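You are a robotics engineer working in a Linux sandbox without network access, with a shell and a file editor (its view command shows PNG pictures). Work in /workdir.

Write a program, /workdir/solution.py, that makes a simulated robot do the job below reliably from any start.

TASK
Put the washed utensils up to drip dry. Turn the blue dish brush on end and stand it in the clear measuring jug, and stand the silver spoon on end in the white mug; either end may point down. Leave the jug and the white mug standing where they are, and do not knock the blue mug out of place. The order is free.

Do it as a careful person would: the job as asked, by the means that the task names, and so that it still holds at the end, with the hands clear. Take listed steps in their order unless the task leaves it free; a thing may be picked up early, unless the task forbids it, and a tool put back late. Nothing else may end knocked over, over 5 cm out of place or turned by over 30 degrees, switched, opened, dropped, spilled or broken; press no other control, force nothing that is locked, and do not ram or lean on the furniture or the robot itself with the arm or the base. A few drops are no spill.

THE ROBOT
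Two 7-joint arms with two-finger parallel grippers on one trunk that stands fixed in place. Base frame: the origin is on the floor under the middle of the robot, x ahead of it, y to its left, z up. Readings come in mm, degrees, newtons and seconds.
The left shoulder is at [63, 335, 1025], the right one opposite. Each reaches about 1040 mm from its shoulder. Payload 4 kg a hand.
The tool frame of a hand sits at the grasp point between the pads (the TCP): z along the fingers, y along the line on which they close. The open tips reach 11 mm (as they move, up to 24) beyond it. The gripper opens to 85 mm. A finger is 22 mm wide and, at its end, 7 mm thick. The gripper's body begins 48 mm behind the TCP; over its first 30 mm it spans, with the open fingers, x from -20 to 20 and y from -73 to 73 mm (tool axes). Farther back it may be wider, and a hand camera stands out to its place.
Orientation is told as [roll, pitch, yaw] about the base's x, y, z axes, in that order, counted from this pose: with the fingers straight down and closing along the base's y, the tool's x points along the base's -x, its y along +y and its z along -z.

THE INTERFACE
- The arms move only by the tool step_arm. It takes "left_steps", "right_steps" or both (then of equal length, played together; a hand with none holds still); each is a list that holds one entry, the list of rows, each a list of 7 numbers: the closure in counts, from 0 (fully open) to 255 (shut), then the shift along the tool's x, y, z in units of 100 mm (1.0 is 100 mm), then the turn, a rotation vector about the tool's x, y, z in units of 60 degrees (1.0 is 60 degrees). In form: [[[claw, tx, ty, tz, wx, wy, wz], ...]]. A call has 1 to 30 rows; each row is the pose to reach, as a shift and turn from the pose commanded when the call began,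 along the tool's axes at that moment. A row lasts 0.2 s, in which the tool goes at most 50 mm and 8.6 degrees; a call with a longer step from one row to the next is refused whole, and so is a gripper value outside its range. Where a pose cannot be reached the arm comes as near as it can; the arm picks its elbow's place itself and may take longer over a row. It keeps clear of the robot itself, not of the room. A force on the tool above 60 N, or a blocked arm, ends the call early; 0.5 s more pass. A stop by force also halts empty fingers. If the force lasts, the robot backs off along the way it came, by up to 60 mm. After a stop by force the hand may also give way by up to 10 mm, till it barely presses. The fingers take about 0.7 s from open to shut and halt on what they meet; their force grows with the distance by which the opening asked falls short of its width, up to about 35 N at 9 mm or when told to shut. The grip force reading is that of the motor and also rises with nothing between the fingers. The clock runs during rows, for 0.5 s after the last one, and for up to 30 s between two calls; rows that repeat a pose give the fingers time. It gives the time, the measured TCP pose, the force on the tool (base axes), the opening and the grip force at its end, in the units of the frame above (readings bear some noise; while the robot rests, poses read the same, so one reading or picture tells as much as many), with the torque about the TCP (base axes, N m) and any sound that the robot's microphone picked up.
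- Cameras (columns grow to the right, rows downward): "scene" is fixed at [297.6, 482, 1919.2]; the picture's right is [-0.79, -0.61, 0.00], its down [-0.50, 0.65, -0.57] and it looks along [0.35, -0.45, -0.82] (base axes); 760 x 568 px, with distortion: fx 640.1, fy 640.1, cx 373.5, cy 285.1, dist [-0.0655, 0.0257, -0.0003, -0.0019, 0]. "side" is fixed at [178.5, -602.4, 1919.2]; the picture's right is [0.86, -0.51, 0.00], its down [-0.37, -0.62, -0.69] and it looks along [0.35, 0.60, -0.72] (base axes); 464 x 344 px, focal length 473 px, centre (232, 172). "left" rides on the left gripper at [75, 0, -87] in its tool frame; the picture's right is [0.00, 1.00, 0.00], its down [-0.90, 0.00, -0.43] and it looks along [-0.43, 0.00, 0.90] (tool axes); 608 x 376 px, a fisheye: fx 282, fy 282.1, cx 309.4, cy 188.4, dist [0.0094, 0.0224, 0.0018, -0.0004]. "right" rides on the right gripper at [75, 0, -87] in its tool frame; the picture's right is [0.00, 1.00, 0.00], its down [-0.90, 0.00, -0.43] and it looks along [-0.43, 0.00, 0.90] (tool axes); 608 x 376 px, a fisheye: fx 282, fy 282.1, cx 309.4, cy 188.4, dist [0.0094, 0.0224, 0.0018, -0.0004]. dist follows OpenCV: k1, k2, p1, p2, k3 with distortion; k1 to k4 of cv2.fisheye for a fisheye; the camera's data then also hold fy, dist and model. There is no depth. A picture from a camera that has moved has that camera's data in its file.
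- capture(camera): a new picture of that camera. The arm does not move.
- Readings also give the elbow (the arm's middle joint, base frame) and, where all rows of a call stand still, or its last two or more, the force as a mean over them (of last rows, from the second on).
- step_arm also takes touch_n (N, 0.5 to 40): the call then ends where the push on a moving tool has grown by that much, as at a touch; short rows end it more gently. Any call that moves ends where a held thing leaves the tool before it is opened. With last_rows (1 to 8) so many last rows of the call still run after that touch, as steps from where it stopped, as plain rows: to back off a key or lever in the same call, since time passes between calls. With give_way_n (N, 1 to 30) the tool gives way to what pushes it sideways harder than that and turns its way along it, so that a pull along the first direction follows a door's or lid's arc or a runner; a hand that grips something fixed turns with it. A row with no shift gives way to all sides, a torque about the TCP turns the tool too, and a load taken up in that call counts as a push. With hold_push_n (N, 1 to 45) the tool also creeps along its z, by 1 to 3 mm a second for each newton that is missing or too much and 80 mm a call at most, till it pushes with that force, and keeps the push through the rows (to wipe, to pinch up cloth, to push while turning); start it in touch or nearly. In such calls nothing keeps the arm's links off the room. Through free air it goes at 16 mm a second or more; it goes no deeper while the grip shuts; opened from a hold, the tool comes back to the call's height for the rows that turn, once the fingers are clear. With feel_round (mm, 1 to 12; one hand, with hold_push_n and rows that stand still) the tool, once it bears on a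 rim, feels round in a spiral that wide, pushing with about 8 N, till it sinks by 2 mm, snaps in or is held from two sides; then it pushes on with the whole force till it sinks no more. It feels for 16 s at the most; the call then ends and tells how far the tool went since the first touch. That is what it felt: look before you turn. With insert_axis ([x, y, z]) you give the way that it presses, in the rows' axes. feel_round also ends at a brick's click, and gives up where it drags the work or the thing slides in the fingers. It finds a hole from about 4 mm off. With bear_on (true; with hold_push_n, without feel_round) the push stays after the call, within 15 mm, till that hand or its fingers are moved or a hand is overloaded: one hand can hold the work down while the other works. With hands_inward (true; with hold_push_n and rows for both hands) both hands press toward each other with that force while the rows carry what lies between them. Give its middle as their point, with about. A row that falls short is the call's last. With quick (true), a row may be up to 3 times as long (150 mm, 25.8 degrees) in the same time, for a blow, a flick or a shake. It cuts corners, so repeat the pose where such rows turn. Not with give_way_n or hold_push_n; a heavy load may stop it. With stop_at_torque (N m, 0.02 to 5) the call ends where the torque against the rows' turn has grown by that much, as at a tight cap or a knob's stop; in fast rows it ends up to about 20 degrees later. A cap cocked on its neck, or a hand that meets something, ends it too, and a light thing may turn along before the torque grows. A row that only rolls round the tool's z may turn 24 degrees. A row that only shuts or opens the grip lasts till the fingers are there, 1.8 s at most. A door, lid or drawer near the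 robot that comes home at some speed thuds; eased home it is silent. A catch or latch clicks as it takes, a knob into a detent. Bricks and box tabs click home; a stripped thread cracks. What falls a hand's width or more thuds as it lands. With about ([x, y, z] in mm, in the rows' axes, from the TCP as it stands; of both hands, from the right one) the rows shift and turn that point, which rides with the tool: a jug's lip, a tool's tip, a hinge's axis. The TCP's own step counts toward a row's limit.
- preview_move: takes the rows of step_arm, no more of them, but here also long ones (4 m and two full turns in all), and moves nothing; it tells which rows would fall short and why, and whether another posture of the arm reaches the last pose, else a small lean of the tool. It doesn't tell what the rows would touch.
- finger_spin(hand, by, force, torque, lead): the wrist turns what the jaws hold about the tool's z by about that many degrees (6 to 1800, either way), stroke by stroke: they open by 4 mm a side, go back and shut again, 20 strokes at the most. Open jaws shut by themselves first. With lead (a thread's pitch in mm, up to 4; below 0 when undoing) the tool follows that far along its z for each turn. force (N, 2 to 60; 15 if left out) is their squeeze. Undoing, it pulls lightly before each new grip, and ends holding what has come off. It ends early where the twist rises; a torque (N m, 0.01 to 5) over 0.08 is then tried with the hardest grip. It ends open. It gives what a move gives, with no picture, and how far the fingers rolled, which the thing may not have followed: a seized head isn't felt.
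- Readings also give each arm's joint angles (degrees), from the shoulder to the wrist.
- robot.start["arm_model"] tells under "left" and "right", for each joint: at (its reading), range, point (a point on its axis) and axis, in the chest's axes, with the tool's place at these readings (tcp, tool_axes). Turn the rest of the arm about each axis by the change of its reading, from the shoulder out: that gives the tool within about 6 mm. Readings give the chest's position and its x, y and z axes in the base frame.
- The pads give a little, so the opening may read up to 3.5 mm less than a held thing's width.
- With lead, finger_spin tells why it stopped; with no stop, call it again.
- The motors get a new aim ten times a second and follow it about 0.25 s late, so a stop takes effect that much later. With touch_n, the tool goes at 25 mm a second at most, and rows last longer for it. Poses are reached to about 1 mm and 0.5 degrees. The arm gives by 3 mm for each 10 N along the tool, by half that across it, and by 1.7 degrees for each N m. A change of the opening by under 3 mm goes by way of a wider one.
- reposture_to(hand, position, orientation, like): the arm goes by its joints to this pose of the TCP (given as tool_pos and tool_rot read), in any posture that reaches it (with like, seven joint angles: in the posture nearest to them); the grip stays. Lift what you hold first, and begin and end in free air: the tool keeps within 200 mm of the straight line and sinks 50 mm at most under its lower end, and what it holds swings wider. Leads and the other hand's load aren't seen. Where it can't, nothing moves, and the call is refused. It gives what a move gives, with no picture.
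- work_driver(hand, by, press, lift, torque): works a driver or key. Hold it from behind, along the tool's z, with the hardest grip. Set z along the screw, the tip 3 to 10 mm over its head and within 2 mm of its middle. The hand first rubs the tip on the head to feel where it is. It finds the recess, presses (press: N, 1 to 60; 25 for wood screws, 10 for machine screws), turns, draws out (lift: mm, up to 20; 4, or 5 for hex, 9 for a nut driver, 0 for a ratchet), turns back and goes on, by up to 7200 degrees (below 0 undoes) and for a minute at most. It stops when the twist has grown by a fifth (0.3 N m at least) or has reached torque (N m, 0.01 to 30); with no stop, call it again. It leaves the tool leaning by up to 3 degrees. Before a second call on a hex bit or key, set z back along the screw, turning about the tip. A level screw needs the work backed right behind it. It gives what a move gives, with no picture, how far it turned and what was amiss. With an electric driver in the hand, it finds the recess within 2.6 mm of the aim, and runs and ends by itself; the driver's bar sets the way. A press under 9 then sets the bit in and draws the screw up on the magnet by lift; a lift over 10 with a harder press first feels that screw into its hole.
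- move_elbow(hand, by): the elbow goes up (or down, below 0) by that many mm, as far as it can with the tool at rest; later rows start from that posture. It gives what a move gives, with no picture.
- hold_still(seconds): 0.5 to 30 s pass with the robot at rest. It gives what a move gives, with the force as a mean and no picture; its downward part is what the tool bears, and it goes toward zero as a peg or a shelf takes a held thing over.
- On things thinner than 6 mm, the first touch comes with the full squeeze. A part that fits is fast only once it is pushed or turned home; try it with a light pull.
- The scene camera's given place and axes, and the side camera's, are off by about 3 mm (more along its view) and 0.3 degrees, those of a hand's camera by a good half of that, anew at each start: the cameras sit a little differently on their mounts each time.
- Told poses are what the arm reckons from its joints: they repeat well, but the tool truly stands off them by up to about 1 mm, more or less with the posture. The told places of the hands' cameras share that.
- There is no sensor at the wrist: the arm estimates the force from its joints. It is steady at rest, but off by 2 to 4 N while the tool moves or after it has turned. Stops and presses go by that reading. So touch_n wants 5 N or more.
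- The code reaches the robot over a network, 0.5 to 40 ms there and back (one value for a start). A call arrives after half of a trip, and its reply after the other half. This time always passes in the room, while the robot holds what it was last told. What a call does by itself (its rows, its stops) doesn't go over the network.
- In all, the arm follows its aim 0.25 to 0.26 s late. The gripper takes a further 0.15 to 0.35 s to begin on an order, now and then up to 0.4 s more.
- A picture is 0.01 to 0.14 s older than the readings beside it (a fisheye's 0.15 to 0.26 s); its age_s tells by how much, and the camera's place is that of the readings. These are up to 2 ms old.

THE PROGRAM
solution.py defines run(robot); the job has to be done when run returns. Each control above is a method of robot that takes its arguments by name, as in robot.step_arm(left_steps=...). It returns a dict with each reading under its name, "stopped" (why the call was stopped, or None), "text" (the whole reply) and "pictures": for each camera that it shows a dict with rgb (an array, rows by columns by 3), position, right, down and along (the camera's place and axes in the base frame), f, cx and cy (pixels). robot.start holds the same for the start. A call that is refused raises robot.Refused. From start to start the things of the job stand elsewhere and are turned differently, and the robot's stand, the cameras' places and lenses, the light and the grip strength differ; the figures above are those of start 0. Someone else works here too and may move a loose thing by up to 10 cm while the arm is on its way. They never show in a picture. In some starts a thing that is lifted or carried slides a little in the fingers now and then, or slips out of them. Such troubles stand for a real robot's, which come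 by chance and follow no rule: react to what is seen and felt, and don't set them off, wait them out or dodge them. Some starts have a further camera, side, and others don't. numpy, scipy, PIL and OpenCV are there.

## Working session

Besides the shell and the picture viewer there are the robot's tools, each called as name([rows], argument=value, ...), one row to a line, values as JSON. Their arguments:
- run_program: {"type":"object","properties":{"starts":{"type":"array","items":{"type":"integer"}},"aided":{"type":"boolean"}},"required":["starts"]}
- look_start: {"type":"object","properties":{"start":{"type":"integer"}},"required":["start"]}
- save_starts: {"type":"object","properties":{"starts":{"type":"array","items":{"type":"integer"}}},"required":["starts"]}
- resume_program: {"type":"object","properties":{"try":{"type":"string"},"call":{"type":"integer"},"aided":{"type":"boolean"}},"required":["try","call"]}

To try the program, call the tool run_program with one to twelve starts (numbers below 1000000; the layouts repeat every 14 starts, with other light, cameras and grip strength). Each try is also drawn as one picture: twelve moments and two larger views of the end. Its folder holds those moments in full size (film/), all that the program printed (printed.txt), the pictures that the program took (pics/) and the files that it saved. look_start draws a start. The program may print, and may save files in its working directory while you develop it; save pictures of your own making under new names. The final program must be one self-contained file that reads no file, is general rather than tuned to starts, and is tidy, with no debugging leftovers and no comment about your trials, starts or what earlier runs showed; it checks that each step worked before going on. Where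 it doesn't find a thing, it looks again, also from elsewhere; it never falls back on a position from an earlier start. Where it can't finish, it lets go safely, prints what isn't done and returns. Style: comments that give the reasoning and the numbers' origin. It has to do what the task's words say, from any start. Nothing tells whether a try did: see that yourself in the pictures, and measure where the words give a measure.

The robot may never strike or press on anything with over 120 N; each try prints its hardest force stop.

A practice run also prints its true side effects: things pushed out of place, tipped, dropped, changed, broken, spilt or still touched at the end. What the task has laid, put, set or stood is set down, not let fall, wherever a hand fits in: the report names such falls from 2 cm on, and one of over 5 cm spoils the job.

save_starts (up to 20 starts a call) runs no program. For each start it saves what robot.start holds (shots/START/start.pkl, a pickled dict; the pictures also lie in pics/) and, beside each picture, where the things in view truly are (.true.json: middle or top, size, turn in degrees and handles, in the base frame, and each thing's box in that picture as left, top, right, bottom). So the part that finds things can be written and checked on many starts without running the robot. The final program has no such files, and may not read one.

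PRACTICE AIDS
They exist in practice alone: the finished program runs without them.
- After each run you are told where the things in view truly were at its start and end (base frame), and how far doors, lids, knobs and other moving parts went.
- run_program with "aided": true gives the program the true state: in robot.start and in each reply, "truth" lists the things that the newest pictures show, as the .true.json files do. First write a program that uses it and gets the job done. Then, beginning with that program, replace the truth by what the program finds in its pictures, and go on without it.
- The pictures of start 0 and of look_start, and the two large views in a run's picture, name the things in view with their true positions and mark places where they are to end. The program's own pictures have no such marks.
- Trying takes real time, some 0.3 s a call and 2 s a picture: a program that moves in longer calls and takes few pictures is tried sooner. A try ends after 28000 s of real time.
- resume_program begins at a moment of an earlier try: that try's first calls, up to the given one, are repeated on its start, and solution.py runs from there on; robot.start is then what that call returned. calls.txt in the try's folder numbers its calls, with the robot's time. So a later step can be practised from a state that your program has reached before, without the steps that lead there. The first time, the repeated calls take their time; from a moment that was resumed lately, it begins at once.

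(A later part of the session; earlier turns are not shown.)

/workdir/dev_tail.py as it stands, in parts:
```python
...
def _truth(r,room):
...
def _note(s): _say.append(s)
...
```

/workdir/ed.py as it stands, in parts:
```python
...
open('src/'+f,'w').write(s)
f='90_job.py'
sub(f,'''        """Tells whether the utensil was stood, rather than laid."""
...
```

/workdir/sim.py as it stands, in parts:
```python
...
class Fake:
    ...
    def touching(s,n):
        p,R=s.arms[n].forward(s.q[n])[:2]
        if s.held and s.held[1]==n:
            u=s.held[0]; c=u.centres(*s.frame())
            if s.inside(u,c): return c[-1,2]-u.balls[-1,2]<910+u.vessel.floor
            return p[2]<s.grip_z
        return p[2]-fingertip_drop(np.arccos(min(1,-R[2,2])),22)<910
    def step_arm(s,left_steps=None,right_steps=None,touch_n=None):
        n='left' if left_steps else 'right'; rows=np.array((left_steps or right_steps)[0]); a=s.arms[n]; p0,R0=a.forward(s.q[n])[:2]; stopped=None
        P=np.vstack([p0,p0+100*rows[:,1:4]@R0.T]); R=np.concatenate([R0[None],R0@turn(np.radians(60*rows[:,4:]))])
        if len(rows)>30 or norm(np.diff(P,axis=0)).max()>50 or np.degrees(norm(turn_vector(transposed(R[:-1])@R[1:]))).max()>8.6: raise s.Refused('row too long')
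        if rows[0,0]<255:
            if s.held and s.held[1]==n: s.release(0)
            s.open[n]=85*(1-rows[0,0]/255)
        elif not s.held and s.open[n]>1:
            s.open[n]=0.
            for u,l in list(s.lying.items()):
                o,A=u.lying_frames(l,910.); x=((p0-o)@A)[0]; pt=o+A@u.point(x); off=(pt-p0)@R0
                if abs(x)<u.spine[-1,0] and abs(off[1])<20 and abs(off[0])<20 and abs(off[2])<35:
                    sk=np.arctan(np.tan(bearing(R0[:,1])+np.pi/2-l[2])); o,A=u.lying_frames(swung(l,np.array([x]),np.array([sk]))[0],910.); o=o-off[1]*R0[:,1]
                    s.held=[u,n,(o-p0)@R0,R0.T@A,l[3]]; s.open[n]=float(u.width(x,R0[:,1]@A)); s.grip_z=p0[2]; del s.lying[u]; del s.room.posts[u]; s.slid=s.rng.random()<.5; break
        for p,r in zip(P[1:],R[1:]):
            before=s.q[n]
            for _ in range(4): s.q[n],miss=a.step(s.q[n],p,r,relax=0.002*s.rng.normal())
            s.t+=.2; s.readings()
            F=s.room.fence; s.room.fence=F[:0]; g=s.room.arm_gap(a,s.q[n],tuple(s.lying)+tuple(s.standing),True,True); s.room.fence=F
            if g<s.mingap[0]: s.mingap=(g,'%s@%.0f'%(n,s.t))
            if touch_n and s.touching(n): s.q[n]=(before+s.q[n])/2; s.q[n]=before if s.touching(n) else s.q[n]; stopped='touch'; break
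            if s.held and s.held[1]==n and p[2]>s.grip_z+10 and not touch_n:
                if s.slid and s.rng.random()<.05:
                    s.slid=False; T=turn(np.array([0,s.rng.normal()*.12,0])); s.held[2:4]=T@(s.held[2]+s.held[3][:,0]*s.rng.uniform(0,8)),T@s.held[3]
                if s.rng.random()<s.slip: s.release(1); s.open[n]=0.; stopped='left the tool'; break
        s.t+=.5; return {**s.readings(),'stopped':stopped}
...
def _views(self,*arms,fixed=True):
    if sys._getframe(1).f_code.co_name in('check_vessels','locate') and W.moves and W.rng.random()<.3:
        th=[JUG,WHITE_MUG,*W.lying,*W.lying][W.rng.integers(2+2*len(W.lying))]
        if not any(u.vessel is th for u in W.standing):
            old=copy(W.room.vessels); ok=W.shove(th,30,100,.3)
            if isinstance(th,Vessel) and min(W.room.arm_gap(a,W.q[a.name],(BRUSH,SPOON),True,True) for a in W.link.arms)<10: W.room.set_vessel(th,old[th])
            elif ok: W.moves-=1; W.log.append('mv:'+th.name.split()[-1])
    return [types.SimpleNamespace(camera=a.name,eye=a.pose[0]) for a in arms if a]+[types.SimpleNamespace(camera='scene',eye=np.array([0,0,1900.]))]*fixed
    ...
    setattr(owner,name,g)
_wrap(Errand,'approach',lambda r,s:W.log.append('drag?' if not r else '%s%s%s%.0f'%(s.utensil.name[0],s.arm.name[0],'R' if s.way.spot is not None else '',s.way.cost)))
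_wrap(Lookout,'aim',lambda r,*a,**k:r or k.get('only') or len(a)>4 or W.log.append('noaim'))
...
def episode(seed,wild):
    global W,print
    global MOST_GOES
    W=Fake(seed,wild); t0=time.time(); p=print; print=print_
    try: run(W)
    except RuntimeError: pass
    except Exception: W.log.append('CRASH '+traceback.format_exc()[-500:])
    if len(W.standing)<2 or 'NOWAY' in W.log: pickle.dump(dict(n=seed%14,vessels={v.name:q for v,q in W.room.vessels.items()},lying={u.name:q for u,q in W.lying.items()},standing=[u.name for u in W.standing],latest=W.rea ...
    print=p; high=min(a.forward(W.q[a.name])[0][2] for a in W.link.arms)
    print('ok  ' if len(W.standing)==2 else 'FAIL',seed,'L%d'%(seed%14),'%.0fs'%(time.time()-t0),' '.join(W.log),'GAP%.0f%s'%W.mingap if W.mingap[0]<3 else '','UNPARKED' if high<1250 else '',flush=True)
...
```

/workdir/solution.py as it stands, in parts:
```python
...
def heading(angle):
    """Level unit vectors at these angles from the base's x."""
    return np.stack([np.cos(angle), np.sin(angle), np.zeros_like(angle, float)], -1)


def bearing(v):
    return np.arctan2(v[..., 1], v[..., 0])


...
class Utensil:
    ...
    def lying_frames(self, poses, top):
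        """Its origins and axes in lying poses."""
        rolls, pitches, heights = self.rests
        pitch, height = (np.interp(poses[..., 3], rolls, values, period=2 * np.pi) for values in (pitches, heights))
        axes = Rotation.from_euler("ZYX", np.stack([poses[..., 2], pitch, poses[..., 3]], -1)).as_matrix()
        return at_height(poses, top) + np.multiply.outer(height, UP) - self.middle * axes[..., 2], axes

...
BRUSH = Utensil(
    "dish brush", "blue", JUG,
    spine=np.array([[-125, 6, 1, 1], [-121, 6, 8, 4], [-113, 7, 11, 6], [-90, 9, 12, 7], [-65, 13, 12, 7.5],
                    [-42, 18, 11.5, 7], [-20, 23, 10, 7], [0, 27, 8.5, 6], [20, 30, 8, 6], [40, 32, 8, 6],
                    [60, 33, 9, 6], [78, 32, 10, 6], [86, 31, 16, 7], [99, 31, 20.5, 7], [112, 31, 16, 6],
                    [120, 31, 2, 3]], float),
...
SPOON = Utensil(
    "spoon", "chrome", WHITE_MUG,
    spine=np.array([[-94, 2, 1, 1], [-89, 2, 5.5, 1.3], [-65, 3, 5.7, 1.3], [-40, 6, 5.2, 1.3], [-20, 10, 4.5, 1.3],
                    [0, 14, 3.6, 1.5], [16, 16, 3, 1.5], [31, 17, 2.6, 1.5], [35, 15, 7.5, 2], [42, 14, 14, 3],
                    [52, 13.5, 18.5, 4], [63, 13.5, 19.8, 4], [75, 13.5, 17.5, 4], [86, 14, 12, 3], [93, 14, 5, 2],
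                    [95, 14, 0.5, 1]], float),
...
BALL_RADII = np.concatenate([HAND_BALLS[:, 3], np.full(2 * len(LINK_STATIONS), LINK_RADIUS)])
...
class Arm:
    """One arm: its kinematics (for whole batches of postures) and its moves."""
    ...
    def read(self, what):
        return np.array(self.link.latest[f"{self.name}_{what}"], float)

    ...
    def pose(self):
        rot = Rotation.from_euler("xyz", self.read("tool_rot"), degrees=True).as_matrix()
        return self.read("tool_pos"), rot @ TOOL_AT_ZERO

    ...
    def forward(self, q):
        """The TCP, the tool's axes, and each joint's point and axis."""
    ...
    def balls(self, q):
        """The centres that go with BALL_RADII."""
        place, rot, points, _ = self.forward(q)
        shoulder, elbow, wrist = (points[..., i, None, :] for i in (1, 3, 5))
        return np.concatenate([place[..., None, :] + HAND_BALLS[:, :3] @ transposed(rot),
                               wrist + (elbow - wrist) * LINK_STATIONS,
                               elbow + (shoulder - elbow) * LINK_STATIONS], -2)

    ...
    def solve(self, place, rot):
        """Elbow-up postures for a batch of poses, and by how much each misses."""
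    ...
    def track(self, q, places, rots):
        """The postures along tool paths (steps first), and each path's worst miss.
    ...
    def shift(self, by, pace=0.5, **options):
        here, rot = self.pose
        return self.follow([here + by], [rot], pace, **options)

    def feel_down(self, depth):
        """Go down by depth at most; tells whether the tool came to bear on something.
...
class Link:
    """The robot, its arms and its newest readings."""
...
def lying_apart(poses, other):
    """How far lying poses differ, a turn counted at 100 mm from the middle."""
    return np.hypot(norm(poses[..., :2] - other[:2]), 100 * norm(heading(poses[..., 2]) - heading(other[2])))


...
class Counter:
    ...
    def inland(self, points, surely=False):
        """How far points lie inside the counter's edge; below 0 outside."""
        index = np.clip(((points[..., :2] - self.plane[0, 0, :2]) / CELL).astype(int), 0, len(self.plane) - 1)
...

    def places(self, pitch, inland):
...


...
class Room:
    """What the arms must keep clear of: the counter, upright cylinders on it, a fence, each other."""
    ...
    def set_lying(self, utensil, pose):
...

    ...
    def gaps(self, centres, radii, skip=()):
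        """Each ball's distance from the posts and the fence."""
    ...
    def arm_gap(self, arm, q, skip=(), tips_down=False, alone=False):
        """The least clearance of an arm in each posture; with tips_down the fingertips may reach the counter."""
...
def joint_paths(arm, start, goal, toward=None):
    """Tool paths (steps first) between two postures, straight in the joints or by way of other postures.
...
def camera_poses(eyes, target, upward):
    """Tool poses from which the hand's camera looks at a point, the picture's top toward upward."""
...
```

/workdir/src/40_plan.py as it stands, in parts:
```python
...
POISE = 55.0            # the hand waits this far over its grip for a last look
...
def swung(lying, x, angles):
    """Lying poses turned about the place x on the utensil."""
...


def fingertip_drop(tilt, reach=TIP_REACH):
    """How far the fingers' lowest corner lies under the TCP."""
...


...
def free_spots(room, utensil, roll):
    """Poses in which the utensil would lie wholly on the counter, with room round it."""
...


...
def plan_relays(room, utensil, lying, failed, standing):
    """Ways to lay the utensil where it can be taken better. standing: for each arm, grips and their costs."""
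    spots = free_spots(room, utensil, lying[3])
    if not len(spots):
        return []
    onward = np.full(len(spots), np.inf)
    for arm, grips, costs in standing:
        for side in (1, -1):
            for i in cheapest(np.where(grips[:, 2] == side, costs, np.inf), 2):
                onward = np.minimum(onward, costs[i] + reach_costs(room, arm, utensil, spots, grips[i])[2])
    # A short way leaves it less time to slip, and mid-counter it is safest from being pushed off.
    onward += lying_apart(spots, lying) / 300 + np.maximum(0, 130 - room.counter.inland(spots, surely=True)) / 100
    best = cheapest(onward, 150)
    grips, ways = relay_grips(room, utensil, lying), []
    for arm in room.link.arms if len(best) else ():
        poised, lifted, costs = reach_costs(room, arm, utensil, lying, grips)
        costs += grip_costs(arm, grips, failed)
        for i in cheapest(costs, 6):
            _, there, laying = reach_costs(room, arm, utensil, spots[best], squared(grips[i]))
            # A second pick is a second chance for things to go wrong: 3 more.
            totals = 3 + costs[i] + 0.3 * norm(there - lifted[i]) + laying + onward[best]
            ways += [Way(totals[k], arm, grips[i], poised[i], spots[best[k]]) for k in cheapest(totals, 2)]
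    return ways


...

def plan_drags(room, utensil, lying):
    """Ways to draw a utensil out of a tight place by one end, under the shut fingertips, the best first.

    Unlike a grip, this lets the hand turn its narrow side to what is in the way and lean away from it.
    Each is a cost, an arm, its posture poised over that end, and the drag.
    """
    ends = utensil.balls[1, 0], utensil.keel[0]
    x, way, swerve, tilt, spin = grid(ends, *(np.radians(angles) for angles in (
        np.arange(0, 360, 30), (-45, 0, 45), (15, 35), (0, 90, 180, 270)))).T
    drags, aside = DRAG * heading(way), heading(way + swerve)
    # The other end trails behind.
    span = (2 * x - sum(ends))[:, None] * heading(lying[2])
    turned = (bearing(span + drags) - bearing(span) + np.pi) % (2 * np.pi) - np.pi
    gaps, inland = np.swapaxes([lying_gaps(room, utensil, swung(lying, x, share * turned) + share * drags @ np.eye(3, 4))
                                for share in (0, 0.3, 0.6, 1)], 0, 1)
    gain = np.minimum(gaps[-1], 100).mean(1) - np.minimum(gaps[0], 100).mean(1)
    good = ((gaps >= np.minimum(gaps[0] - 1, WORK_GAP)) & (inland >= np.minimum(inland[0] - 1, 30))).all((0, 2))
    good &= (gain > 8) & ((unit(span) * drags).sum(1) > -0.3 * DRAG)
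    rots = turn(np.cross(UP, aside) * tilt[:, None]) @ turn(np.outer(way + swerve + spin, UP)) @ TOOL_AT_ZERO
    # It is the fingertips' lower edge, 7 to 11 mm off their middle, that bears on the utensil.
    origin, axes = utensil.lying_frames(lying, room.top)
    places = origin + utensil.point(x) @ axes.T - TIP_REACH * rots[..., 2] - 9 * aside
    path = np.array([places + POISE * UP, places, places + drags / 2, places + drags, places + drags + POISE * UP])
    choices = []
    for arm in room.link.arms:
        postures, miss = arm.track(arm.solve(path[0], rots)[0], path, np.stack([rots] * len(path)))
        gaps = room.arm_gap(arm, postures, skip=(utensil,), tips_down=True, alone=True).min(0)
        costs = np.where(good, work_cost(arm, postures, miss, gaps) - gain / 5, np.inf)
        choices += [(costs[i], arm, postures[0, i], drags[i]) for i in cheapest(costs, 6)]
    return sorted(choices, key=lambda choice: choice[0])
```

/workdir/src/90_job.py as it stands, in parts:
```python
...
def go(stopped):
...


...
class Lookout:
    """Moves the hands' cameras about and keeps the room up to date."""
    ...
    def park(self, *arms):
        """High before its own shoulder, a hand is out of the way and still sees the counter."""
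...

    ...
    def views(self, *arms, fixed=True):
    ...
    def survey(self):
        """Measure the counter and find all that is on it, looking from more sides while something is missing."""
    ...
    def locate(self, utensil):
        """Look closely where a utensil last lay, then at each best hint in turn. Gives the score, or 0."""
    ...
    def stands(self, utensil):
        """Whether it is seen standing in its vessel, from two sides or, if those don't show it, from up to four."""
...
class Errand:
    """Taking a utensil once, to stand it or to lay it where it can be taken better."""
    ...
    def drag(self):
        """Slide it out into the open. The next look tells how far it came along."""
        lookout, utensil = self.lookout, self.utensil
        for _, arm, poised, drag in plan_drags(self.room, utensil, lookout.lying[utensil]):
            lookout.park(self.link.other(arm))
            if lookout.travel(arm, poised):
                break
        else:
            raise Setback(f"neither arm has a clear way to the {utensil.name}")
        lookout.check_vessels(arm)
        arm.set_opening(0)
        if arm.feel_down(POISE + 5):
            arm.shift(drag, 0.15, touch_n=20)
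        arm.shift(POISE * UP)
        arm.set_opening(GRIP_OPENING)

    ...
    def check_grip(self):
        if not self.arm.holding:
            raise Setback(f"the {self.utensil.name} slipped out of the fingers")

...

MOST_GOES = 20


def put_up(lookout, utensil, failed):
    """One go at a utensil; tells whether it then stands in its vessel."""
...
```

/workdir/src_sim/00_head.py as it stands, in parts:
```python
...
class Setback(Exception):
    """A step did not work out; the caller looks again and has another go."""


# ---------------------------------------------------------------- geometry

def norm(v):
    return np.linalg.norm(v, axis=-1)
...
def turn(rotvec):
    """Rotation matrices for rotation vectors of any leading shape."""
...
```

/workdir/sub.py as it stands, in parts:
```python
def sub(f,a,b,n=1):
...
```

```bash
cd /workdir && python3 - <<'EOF'
from sub import *
sub('90_job.py','if arm.feel_down(POISE + 5):','if arm.feel_down(POISE + 12):')
EOF
cat > dev_drag.py <<'EOF'
import inspect
_src=r'''
SRC
'''
exec(_src)
def run(robot):
    _truth(robot.start,None); link=Link(robot); lo=Lookout(link,Room(link)); lo.survey(); _say.clear(); rng=np.random.default_rng(int(robot.start['left_joint angles'][0]*10)%1000)
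    _pd=plan_drags
    for u in (SPOON,BRUSH):
        for k in range(5):
            lo.locate(u); _say.clear(); t0=dict(_T[u.name]); info={}
            def pd(room,u,l):
                D=_pd(room,u,l,k%2,rng); c,a,q,dr=D[0]; p,R=a.forward(q)[:2]; info.update(dr=dr,R=R); return D[:1]
            globals()['plan_drags']=pd
            arm_shift=Arm.shift
            def sh(self,by,pace=.5,**o):
                f=self.read('contact_force'); r=arm_shift(self,by,pace,**o)
                if o.get('touch_n')==20: _note('F%s>%s %s'%(f.round(),self.read('contact_force').round(),r))
                return r
            Arm.shift=sh
            try: Errand(lo,u,[]).drag()
            except (Setback,IndexError) as e: print('setback',e); continue
            finally: Arm.shift=arm_shift
            lo.views(); t1=_T[u.name]; x=(u.balls[1,0],u.keel[0])[k%2]; P=lambda t:np.array(t['centre'])+x*heading(np.radians(t['yaw']))
            print(u.name[0],'x%d'%x,'tilt%.0f'%np.degrees(np.arccos(-info['R'][2,2])),'rel%.0f'%((np.degrees(bearing(info['dr']))-t0['yaw']+180)%360-180),'asked',info['dr'][:2].round(),'went',(P(t1)-P(t0))[:2].round(),'tilt',t0['tilt'],t1['tilt'],' '.join(_say)); _say.clear()
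    lo.park(*link.arms); raise SystemExit('test only')
EOF
python3 - <<'EOF'
s=open('src/40_plan.py').read(); f=s[s.index('def plan_drags'):]
f=f.replace('def plan_drags(room, utensil, lying):','def plan_drags(room, utensil, lying, k, rng):').replace('(gain > 8)','(x == ends[k]) & (inland[-1].min(1) > 35) & (gaps[-1].min(1) > 25)').replace('- gain / 5','+ 3 * rng.random(len(x))')
open('v/dd.py','w').write(open('dev_drag.py').read().replace('SRC',f))
EOF
sh mk.sh && cat v/dd.py >> solution.py
```

```text
1898 solution.py
```

run_program(starts=[80,87], aided=true)

```text
start 80: the program crashed; ended at 211 s after 142 calls; force stops 0; side effects: none; picture: runs/030_start80/film.png
truly, at the start (base frame, mm): dish brush middle [612.0, -20.0, 930.0], turned -90.0 degrees; measuring jug middle [957.0, -76.0, 982.0], turned 148.0 degrees; spoon middle [519.0, -42.0, 919.0], turned 113.0 degrees; mug middle [541.0, 220.0, 957.0], turned 18.0 degrees; mug middle [535.0, 389.0, 957.0], turned -167.0 degrees
truly, at the end (base frame, mm): dish brush middle [612.0, -20.0, 930.0], turned -90.0 degrees; measuring jug middle [957.0, -76.0, 982.0], turned 148.0 degrees; spoon middle [536.0, -9.0, 919.0], turned 107.0 degrees; mug middle [541.0, 220.0, 957.0], turned 18.0 degrees; mug middle [535.0, 389.0, 957.0], turned -167.0 degrees
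truly, parts that move: kettle lid turns from 0 (shut) to 82 (open) degrees: -0 at the start, -0 to -0 on the way, -0 at the end; kettle switch turns from 0 (shut) to 14 (open) degrees: 0 at the start, 0 to 0 on the way, 0 at the end; top sink unit drawer slides from 0 (shut) to 475 (open) mm: 0 at the start, 0 to 0 on the way, 0 at the end; second sink unit drawer slides from 0 (shut) to 475 (open) mm: 0 at the start, 0 to 0 on the way, 0 at the end
setback list index out of range
s x63 tilt15 rel-53 asked [35. 61.] went [23. 35.] tilt 0 17 touch-7 F[-0.  0.  1.]>[-1. -0.  1.] None
setback list index out of range
setback list index out of range
setback list index out of range
d x-78 tilt35 rel120 asked [61. 35.] went [2. 0.] tilt 0 4 touch-26 F[ 1. -0.  2.]>[ 0. -1.  0.] None
setback list index out of range
d x-78 tilt15 rel-180 asked [ 0. 70.] went [-2.  0.] tilt 4 0 touch-21 F[-0.  0. -0.]>[-0. -1. -0.] None
setback list index out of range
d x-78 tilt15 rel150 asked [35. 61.] went [0. 0.] tilt 0 0 touch-22 F[-1. -0. -0.]>[-1. -1. -0.] None
test only

start 87: the program crashed; ended at 186 s after 126 calls; force stops 0; side effects: none; picture: runs/030_start87/film.png
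truly, at the start (base frame, mm): dish brush middle [616.0, -120.0, 930.0], turned -90.0 degrees; measuring jug middle [946.0, -172.0, 982.0], turned -64.0 degrees; spoon middle [541.0, -235.0, 919.0], turned 88.0 degrees; mug middle [519.0, 133.0, 957.0], turned -102.0 degrees; mug middle [561.0, 300.0, 957.0], turned 10.0 degrees
truly, at the end (base frame, mm): dish brush middle [619.0, -113.0, 930.0], turned -90.0 degrees; measuring jug middle [946.0, -172.0, 982.0], turned -64.0 degrees; spoon middle [541.0, -235.0, 919.0], turned 88.0 degrees; mug middle [519.0, 133.0, 957.0], turned -102.0 degrees; mug middle [561.0, 300.0, 957.0], turned 10.0 degrees
truly, parts that move: kettle lid turns from 0 (shut) to 82 (open) degrees: -0 at the start, -0 to -0 on the way, -0 at the end; kettle switch turns from 0 (shut) to 14 (open) degrees: 0 at the start, 0 to 0 on the way, 0 at the end; top sink unit drawer slides from 0 (shut) to 475 (open) mm: 0 at the start, 0 to 0 on the way, 0 at the end; second sink unit drawer slides from 0 (shut) to 475 (open) mm: 0 at the start, 0 to 0 on the way, 0 at the end
setback list index out of range
setback list index out of range
setback list index out of range
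setback list index out of range
setback list index out of range
d x-78 tilt35 rel150 asked [35. 61.] went [1. 2.] tilt 0 4 touch-26 F[0. 1. 1.]>[-1. -1. -0.] None
setback list index out of range
d x-78 tilt35 rel150 asked [35. 61.] went [1. 2.] tilt 4 4 touch-26 F[0. 0. 1.]>[-1. -1. -1.] None
setback list index out of range
d x-78 tilt35 rel150 asked [35. 61.] went [1. 3.] tilt 4 4 touch-25 F[ 0.  0. -0.]>[ 1. -1.  0.] None
test only
```

```bash
cd /workdir && python3 - <<'EOF'
from sub import *
sub('90_job.py','''            arm.shift(drag, 0.15, touch_n=20)
''','''            # A push of 8 N is twice the error of the force's estimate, and gives the rubber its grip.
            arm.shift(0 * drag, hold_push_n=8)
            arm.shift(drag, 0.15, hold_push_n=8)
''')
s=open('dev_drag.py').read().replace("o.get('touch_n')==20","o.get('hold_push_n')"); open('dev_drag.py','w').write(s)
EOF
cat > mkdd.py <<'EOF'
s=open('src/40_plan.py').read(); f=s[s.index('def plan_drags'):]
f=f.replace('def plan_drags(room, utensil, lying):','def plan_drags(room, utensil, lying, k, rng):').replace('(gain > 8)','(x == ends[k])').replace('- gain / 5','+ 3 * rng.random(len(x)) - np.minimum(inland[-1], 90).mean(1) / 8 - np.minimum(gaps[-1].min(1), 60) / 10') if 0 else f.replace('def plan_drags(room, utensil, lying):','def plan_drags(room, utensil, lying, k, rng):').replace('(gain > 8)','(x == ends[k])').replace('- gain / 5','+ 3 * rng.random(len(x)) - np.minimum(inland[-1], 90).mean(1) / 8 - gain / 10')
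open('v/dd.py','w').write(open('dev_drag.py').read().replace('SRC',f))
EOF
python3 mkdd.py; sh mk.sh && cat v/dd.py >> solution.py
```

```text
1900 solution.py
```

run_program(starts=[83,81], aided=true)

```text
start 83: the program crashed; ended at 335 s after 213 calls; force stops 0; side effects: none; picture: runs/031_start83/film.png
truly, at the start (base frame, mm): dish brush middle [680.0, 22.0, 930.0], turned -90.0 degrees; measuring jug middle [932.0, -105.0, 982.0], turned -154.0 degrees; spoon middle [544.0, -34.0, 919.0], turned 69.0 degrees; mug middle [581.0, 186.0, 957.0], turned -175.0 degrees; mug middle [627.0, 393.0, 957.0], turned -70.0 degrees
truly, at the end (base frame, mm): dish brush middle [684.0, 18.0, 930.0], turned -88.0 degrees; measuring jug middle [932.0, -105.0, 982.0], turned -154.0 degrees; spoon middle [560.0, -39.0, 919.0], turned 69.0 degrees; mug middle [581.0, 186.0, 957.0], turned -175.0 degrees; mug middle [627.0, 393.0, 957.0], turned -70.0 degrees
truly, parts that move: kettle lid turns from 0 (shut) to 82 (open) degrees: -0 at the start, -0 to -0 on the way, -0 at the end; kettle switch turns from 0 (shut) to 14 (open) degrees: 0 at the start, 0 to 0 on the way, 0 at the end; top sink unit drawer slides from 0 (shut) to 475 (open) mm: 0 at the start, 0 to 0 on the way, 0 at the end; second sink unit drawer slides from 0 (shut) to 475 (open) mm: 0 at the start, 0 to 0 on the way, 0 at the end; tap spout turns from 0 (shut) to 60 (open) degrees: 0 at the start, 0 to 0 on the way, 0 at the end
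setback list index out of range
s x63 tilt15 rel51 asked [-35.  61.] went [10. 61.] tilt 0 14 free-2
s x-60 tilt15 rel-160 asked [ -0. -70.] went [  3. -69.] tilt 14 0 touch-16 F[-0. -0.  2.]>[-1.  0.  4.] None F[-1.  0.  4.]>[-0.  3. 11.] None
s x63 tilt15 rel50 asked [-35.  61.] went [-31.  61.] tilt 0 17 touch-6 F[ 0. -0.  2.]>[-0. -0.  4.] None F[-0. -0.  4.]>[ 1. -3. 10.] None
s x-60 tilt15 rel-129 asked [ 35. -61.] went [ 34. -58.] tilt 17 4 touch-19 F[-0. -0. -0.]>[-1. -1.  4.] None F[-1. -1.  4.]>[-2.  3. 11.] None
setback list index out of range
d x100 tilt15 rel-60 asked [-61. -35.] went [-58. -35.] tilt 0 0 touch-19 F[ 0. -2. -0.]>[-1. -2.  4.] None F[-1. -2.  4.]>[ 2.  0. 10.] None
d x-78 tilt15 rel119 asked [61. 35.] went [58. 32.] tilt 0 0 touch-24 F[-0.  1.  1.]>[-1.  2.  4.] None F[-1.  2.  4.]>[-3. -1. 13.] None
d x100 tilt35 rel-62 asked [-61. -35.] went [-57. -32.] tilt 0 4 touch-23 F[-1.  2.  4.]>[-2.  2.  5.] None F[-2.  2.  5.]>[ 4.  2. 16.] None
d x-78 tilt15 rel119 asked [61. 35.] went [59. 31.] tilt 4 0 touch-24 F[ 0. -0.  0.]>[0. 1. 4.] None F[0. 1. 4.]>[-4.  0. 11.] None
test only

start 81: the program crashed; ended at 377 s after 244 calls; force stops 0; side effects: none; picture: runs/031_start81/film.png
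truly, at the start (base frame, mm): dish brush middle [680.0, -28.0, 930.0], turned -90.0 degrees; measuring jug middle [793.0, -76.0, 982.0], turned 96.0 degrees; spoon middle [609.0, -129.0, 919.0], turned -83.0 degrees; mug middle [537.0, 153.0, 957.0], turned -72.0 degrees; mug middle [614.0, 313.0, 957.0], turned 130.0 degrees
truly, at the end (base frame, mm): dish brush middle [684.0, 86.0, 930.0], turned -101.0 degrees; measuring jug middle [793.0, -76.0, 982.0], turned 96.0 degrees; spoon middle [578.0, -62.0, 919.0], turned -87.0 degrees; mug middle [537.0, 153.0, 957.0], turned -72.0 degrees; mug middle [614.0, 313.0, 957.0], turned 130.0 degrees
truly, parts that move: kettle lid turns from 0 (shut) to 82 (open) degrees: -0 at the start, -0 to -0 on the way, -0 at the end; kettle switch turns from 0 (shut) to 14 (open) degrees: 0 at the start, 0 to 0 on the way, 0 at the end; top sink unit drawer slides from 0 (shut) to 475 (open) mm: 0 at the start, 0 to 0 on the way, 0 at the end; second sink unit drawer slides from 0 (shut) to 475 (open) mm: 0 at the start, 0 to 0 on the way, 0 at the end
s x-60 tilt15 rel-157 asked [-35.  61.] went [-92.   6.] tilt 0 14 touch-12 F[-0.  0.  1.]>[-2.  2.  4.] None F[-2.  2.  4.]>[ 3. -6. 11.] None STOP the arm fell short
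s x63 tilt15 rel84 asked [70.  0.] went [66.  1.] tilt 14 4 touch-5 F[0. 0. 1.]>[1. 0. 5.] None F[1. 0. 5.]>[-4. -0. 10.] None
s x-60 tilt15 rel174 asked [ 0. 70.] went [ 4. 66.] tilt 4 0 touch-16 F[-1.  1.  1.]>[-1.  0.  5.] None F[-1.  0.  5.]>[-2. -4. 10.] None
s x63 tilt15 rel-35 asked [-35. -61.] went [-30. -59.] tilt 0 14 touch-6 F[-0.  1.  1.]>[-2. -1.  5.] None F[-2. -1.  5.]>[ 2.  3. 11.] None
s x-60 tilt15 rel144 asked [35. 61.] went [27. 53.] tilt 14 0 touch-16 F[0. 0. 0.]>[1. 0. 4.] None F[1. 0. 4.]>[-2. -2. 12.] None
d x-78 tilt15 rel-180 asked [ 0. 70.] went [ 0. 67.] tilt 0 0 touch-22 F[-1. -0.  1.]>[-0.  1.  4.] None F[-0.  1.  4.]>[-0. -3. 10.] None
d x100 tilt35 rel-60 asked [-61. -35.] went [-53. -32.] tilt 0 0 touch-21 F[0. 0. 1.]>[-1. -0.  4.] None F[-1. -0.  4.]>[ 2.  0. 14.] None STOP the arm fell short
d x-78 tilt15 rel151 asked [35. 61.] went [33. 56.] tilt 0 0 touch-23 F[0. 1. 0.]>[-0.  2.  4.] None F[-0.  2.  4.]>[-2. -1. 12.] None
d x100 tilt35 rel43 asked [ 35. -61.] went [ 38. -48.] tilt 0 4 touch-20 F[-1. -1.  2.]>[-1. -2.  3.] None F[-1. -2.  3.]>[-1.  1. 15.] None
d x-78 tilt15 rel-169 asked [ 0. 70.] went [ 3. 68.] tilt 4 4 touch-24 F[ 0. -1.  1.]>[-0. -0.  5.] None F[-0. -0.  5.]>[ 0. -3. 11.] None
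test only
```

```bash
cd /workdir && cp sol_026.py solution.py && cat > ed.py <<'EOF'
from sub import *
sub('00_head.py','''    """A step did not work out; the caller looks again and has another go."""
''','''    """A step did not work out; the caller looks again and has another go."""


class Slip(Setback):
    """A held thing was lost. That comes by chance, and says nothing against the plan."""
''')
f='90_job.py'
sub(f,'raise Setback(f"the {self.utensil.name} slipped','raise Slip(f"the {self.utensil.name} slipped')
s=open('src/'+f).read(); i=s.index('def run(robot):')
s=s[:i]+'''def run(robot):
    link = Link(robot)
    lookout = Lookout(link, Room(link))
    # The brush goes first: the jug is reached over the mugs, where a standing spoon would be in the way.
    waiting, failed, surveyed, in_vain = [BRUSH, SPOON], {BRUSH: [], SPOON: []}, False, 0
    for _ in range(MOST_GOES):
        utensil, other = waiting[0], SPOON if waiting[0] is BRUSH else BRUSH
        in_vain += 1
        try:
            if not surveyed:
                lookout.survey()
                surveyed = True
            if put_up(lookout, utensil, failed[utensil]):
                # Work on this one might have upset the other.
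                waiting, in_vain = [other] if other in waiting or not lookout.stands(other) else [], 0
        except (Setback, robot.Refused) as setback:
            print(f"Setback: {setback}")
            in_vain = 0 if isinstance(setback, Slip) else in_vain
        if not waiting:
            break
        if in_vain == PATIENCE:
            # Something may have been misread, or lie in the way: all is sought afresh, and the other gets a turn.
            waiting, surveyed, in_vain = waiting[::-1], False, 0
    try:
        lookout.park(*link.arms)
    except (Setback, robot.Refused) as setback:
        print(f"The arms could not be parked: {setback}")
    for utensil in (BRUSH, SPOON):
        if utensil in waiting:
            print(f"Not done: the {utensil.name} is not seen standing in the {utensil.vessel.name}.")
        else:
            print(f"Done: the {utensil.name} stands in the {utensil.vessel.name}.")
'''
open('src/'+f,'w').write(s)
sub(f,'MOST_GOES = 20\n','MOST_GOES = 24\nPATIENCE = 4            # goes in a row: one to drag it out, one to lay it better, one to stand it, one to spare\n')
sub('40_plan.py','''    spots = free_spots(room, utensil, lying[3])
''','''    spots = free_spots(room, utensil, lying[3])
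    spots = spots[lying_apart(spots, lying) > 60]       # any nearer, and nothing would be gained
''')
s=open('sim.py').read()
s=s.replace("if len(W.standing)<2 or 'NOWAY' in W.log:","if len(W.standing)<2 or 'NOWAY' in W.log or 'noaim' in W.log:")
s=s.replace("def step_arm(s,left_steps=None,right_steps=None,touch_n=None):","def step_arm(s,left_steps=None,right_steps=None,touch_n=None,hold_push_n=None):")
s=s.replace("        for p,r in zip(P[1:],R[1:]):","""        if hold_push_n:
            tip=p0+24*R0[:,2]; dr=(P[-1]-p0)*[1,1,0]
            for u,l in s.lying.items():
                ends=u.balls[1,0],u.keel[0]
                for x in ends:
                    if norm(l[:2]+x*heading(l[2])[:2]-tip[:2])<18:
                        span=(2*x-sum(ends))*heading(l[2]); s.lying[u]=swung(l,np.array([x]),np.array([bearing(span+dr)-bearing(span)]))[0]+np.append(dr,0); s.room.set_lying(u,s.lying[u])
        for p,r in zip(P[1:],R[1:]):""")
s=s.replace("        return p[2]-fingertip_drop(np.arccos(min(1,-R[2,2])),22)<910","        return p[2]-fingertip_drop(np.arccos(min(1,-R[2,2])),22)<910+(0 if s.open[n]>1 else min([u.lying_frames(l,0.)[0][2]+15 for u,l in s.lying.items()],default=0)+10)")
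open('sim.py','w').write(s)
EOF
python3 ed.py; sed -n '/^def run/,$p' src/90_job.py | head -5; cat > t19.py <<'EOF'
import os; os.environ['SRC']='src_sim'
from sim import *
import sim
sim.episode(287,1)
W=sim.W; room=W.room; link=W.link
for a in link.arms: a.low,a.high=a.low+0.03,a.high-0.03
for arm in link.arms:
    if arm.pose[0][2]>1250: continue
    eye = arm.shoulder + [330, 50 * np.sign(arm.shoulder[1]), 400]
    goal=arm.solve(*camera_poses(eye[None], eye + (W.counter.middle - eye) * [0.45, 0.45, 1], [1, 0, 0.5]))[0][0]
    start=arm.joints; places,rots=joint_paths(arm,start,goal); postures,miss=arm.track(start,places,rots); gaps=room.arm_gap(arm,postures)
    print(arm.name,arm.pose[0],arm.pose[1][:,2].round(2),np.degrees(start).round(),{v.name:p.round() for v,p in room.vessels.items()})
    print('miss',np.sort(miss).round(1)[::6]); print('gap0',gaps[0,0].round(),np.sort(gaps.min(0)).round()[::6]); k=gaps.min(0).argmax(); print(gaps[:20,k].round(), norm(places[:20,k]-places[0,k]).round())
    c=arm.balls(start); print(room.gaps(c,BALL_RADII).round(),(c[:,2]-910-BALL_RADII).round())
EOF
python3 - <<'EOF'
import re
s=open('/workdir/sim.py').read()
s=s.replace("in('check_vessels','locate')","in('check_vessels','take','locate')").replace("'drag?' if not r else","'drag?' if r is False else")
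open('/workdir/sim.py','w').write(s)
EOF
python3 t19.py
```

```text
def run(robot):
    link = Link(robot)
    lookout = Lookout(link, Room(link))
    # The brush goes first: the jug is reached over the mugs, where a standing spoon would be in the way.
    waiting, failed, surveyed, in_vain = [BRUSH, SPOON], {BRUSH: [], SPOON: []}, False, 0
ok   287 L7 57s drR7 dr3 slip dlR15 slip dlR9 mv:brush dr7 sr3 slip sr4 slip sr5 noaim noaim noaim noaim  UNPARKED
right [ 545.1  162.1 1133.6] [ 0.84 -0.26 -0.48] [83. 49. 38. 51. 33. 72. 97.] {'measuring jug': array([ 970., -206.,    7.]), 'white mug': array([586., 151.,  -2.]), 'blue mug': array([564., 259.,   8.]), 'kettle': array([892., 194.,   5.])}
miss [0. 0. 0. 0. 0. 0. 0. 0. 0. 0.]
gap0 9.0 [-34. -22. -21. -11.  -8.  -7.   1.   2.   3.   5.]
[ 9.  6.  8. 16. 12. 13. 18. 26. 37. 51. 63. 63. 63. 63. 63. 63. 63. 63.
 63. 63.] [  0.  31.  61.  90. 119. 147. 175. 201. 227. 252. 277. 301. 324. 346.
 367. 388. 409. 428. 447. 465.]
[ 17.  17.  27.  27.  46.  47.  43.  70. 116. 165. 209. 246.  60. 106.
 106.  95. 244. 266. 296. 332. 374. 341. 341. 333. 325. 317. 309. 295.] [206. 206. 216. 216. 230. 230. 226. 237. 261. 285. 307. 322. 174. 217.
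 217. 280. 320. 324. 327. 331. 334. 337. 337. 283. 228. 173. 118.  63.]
```

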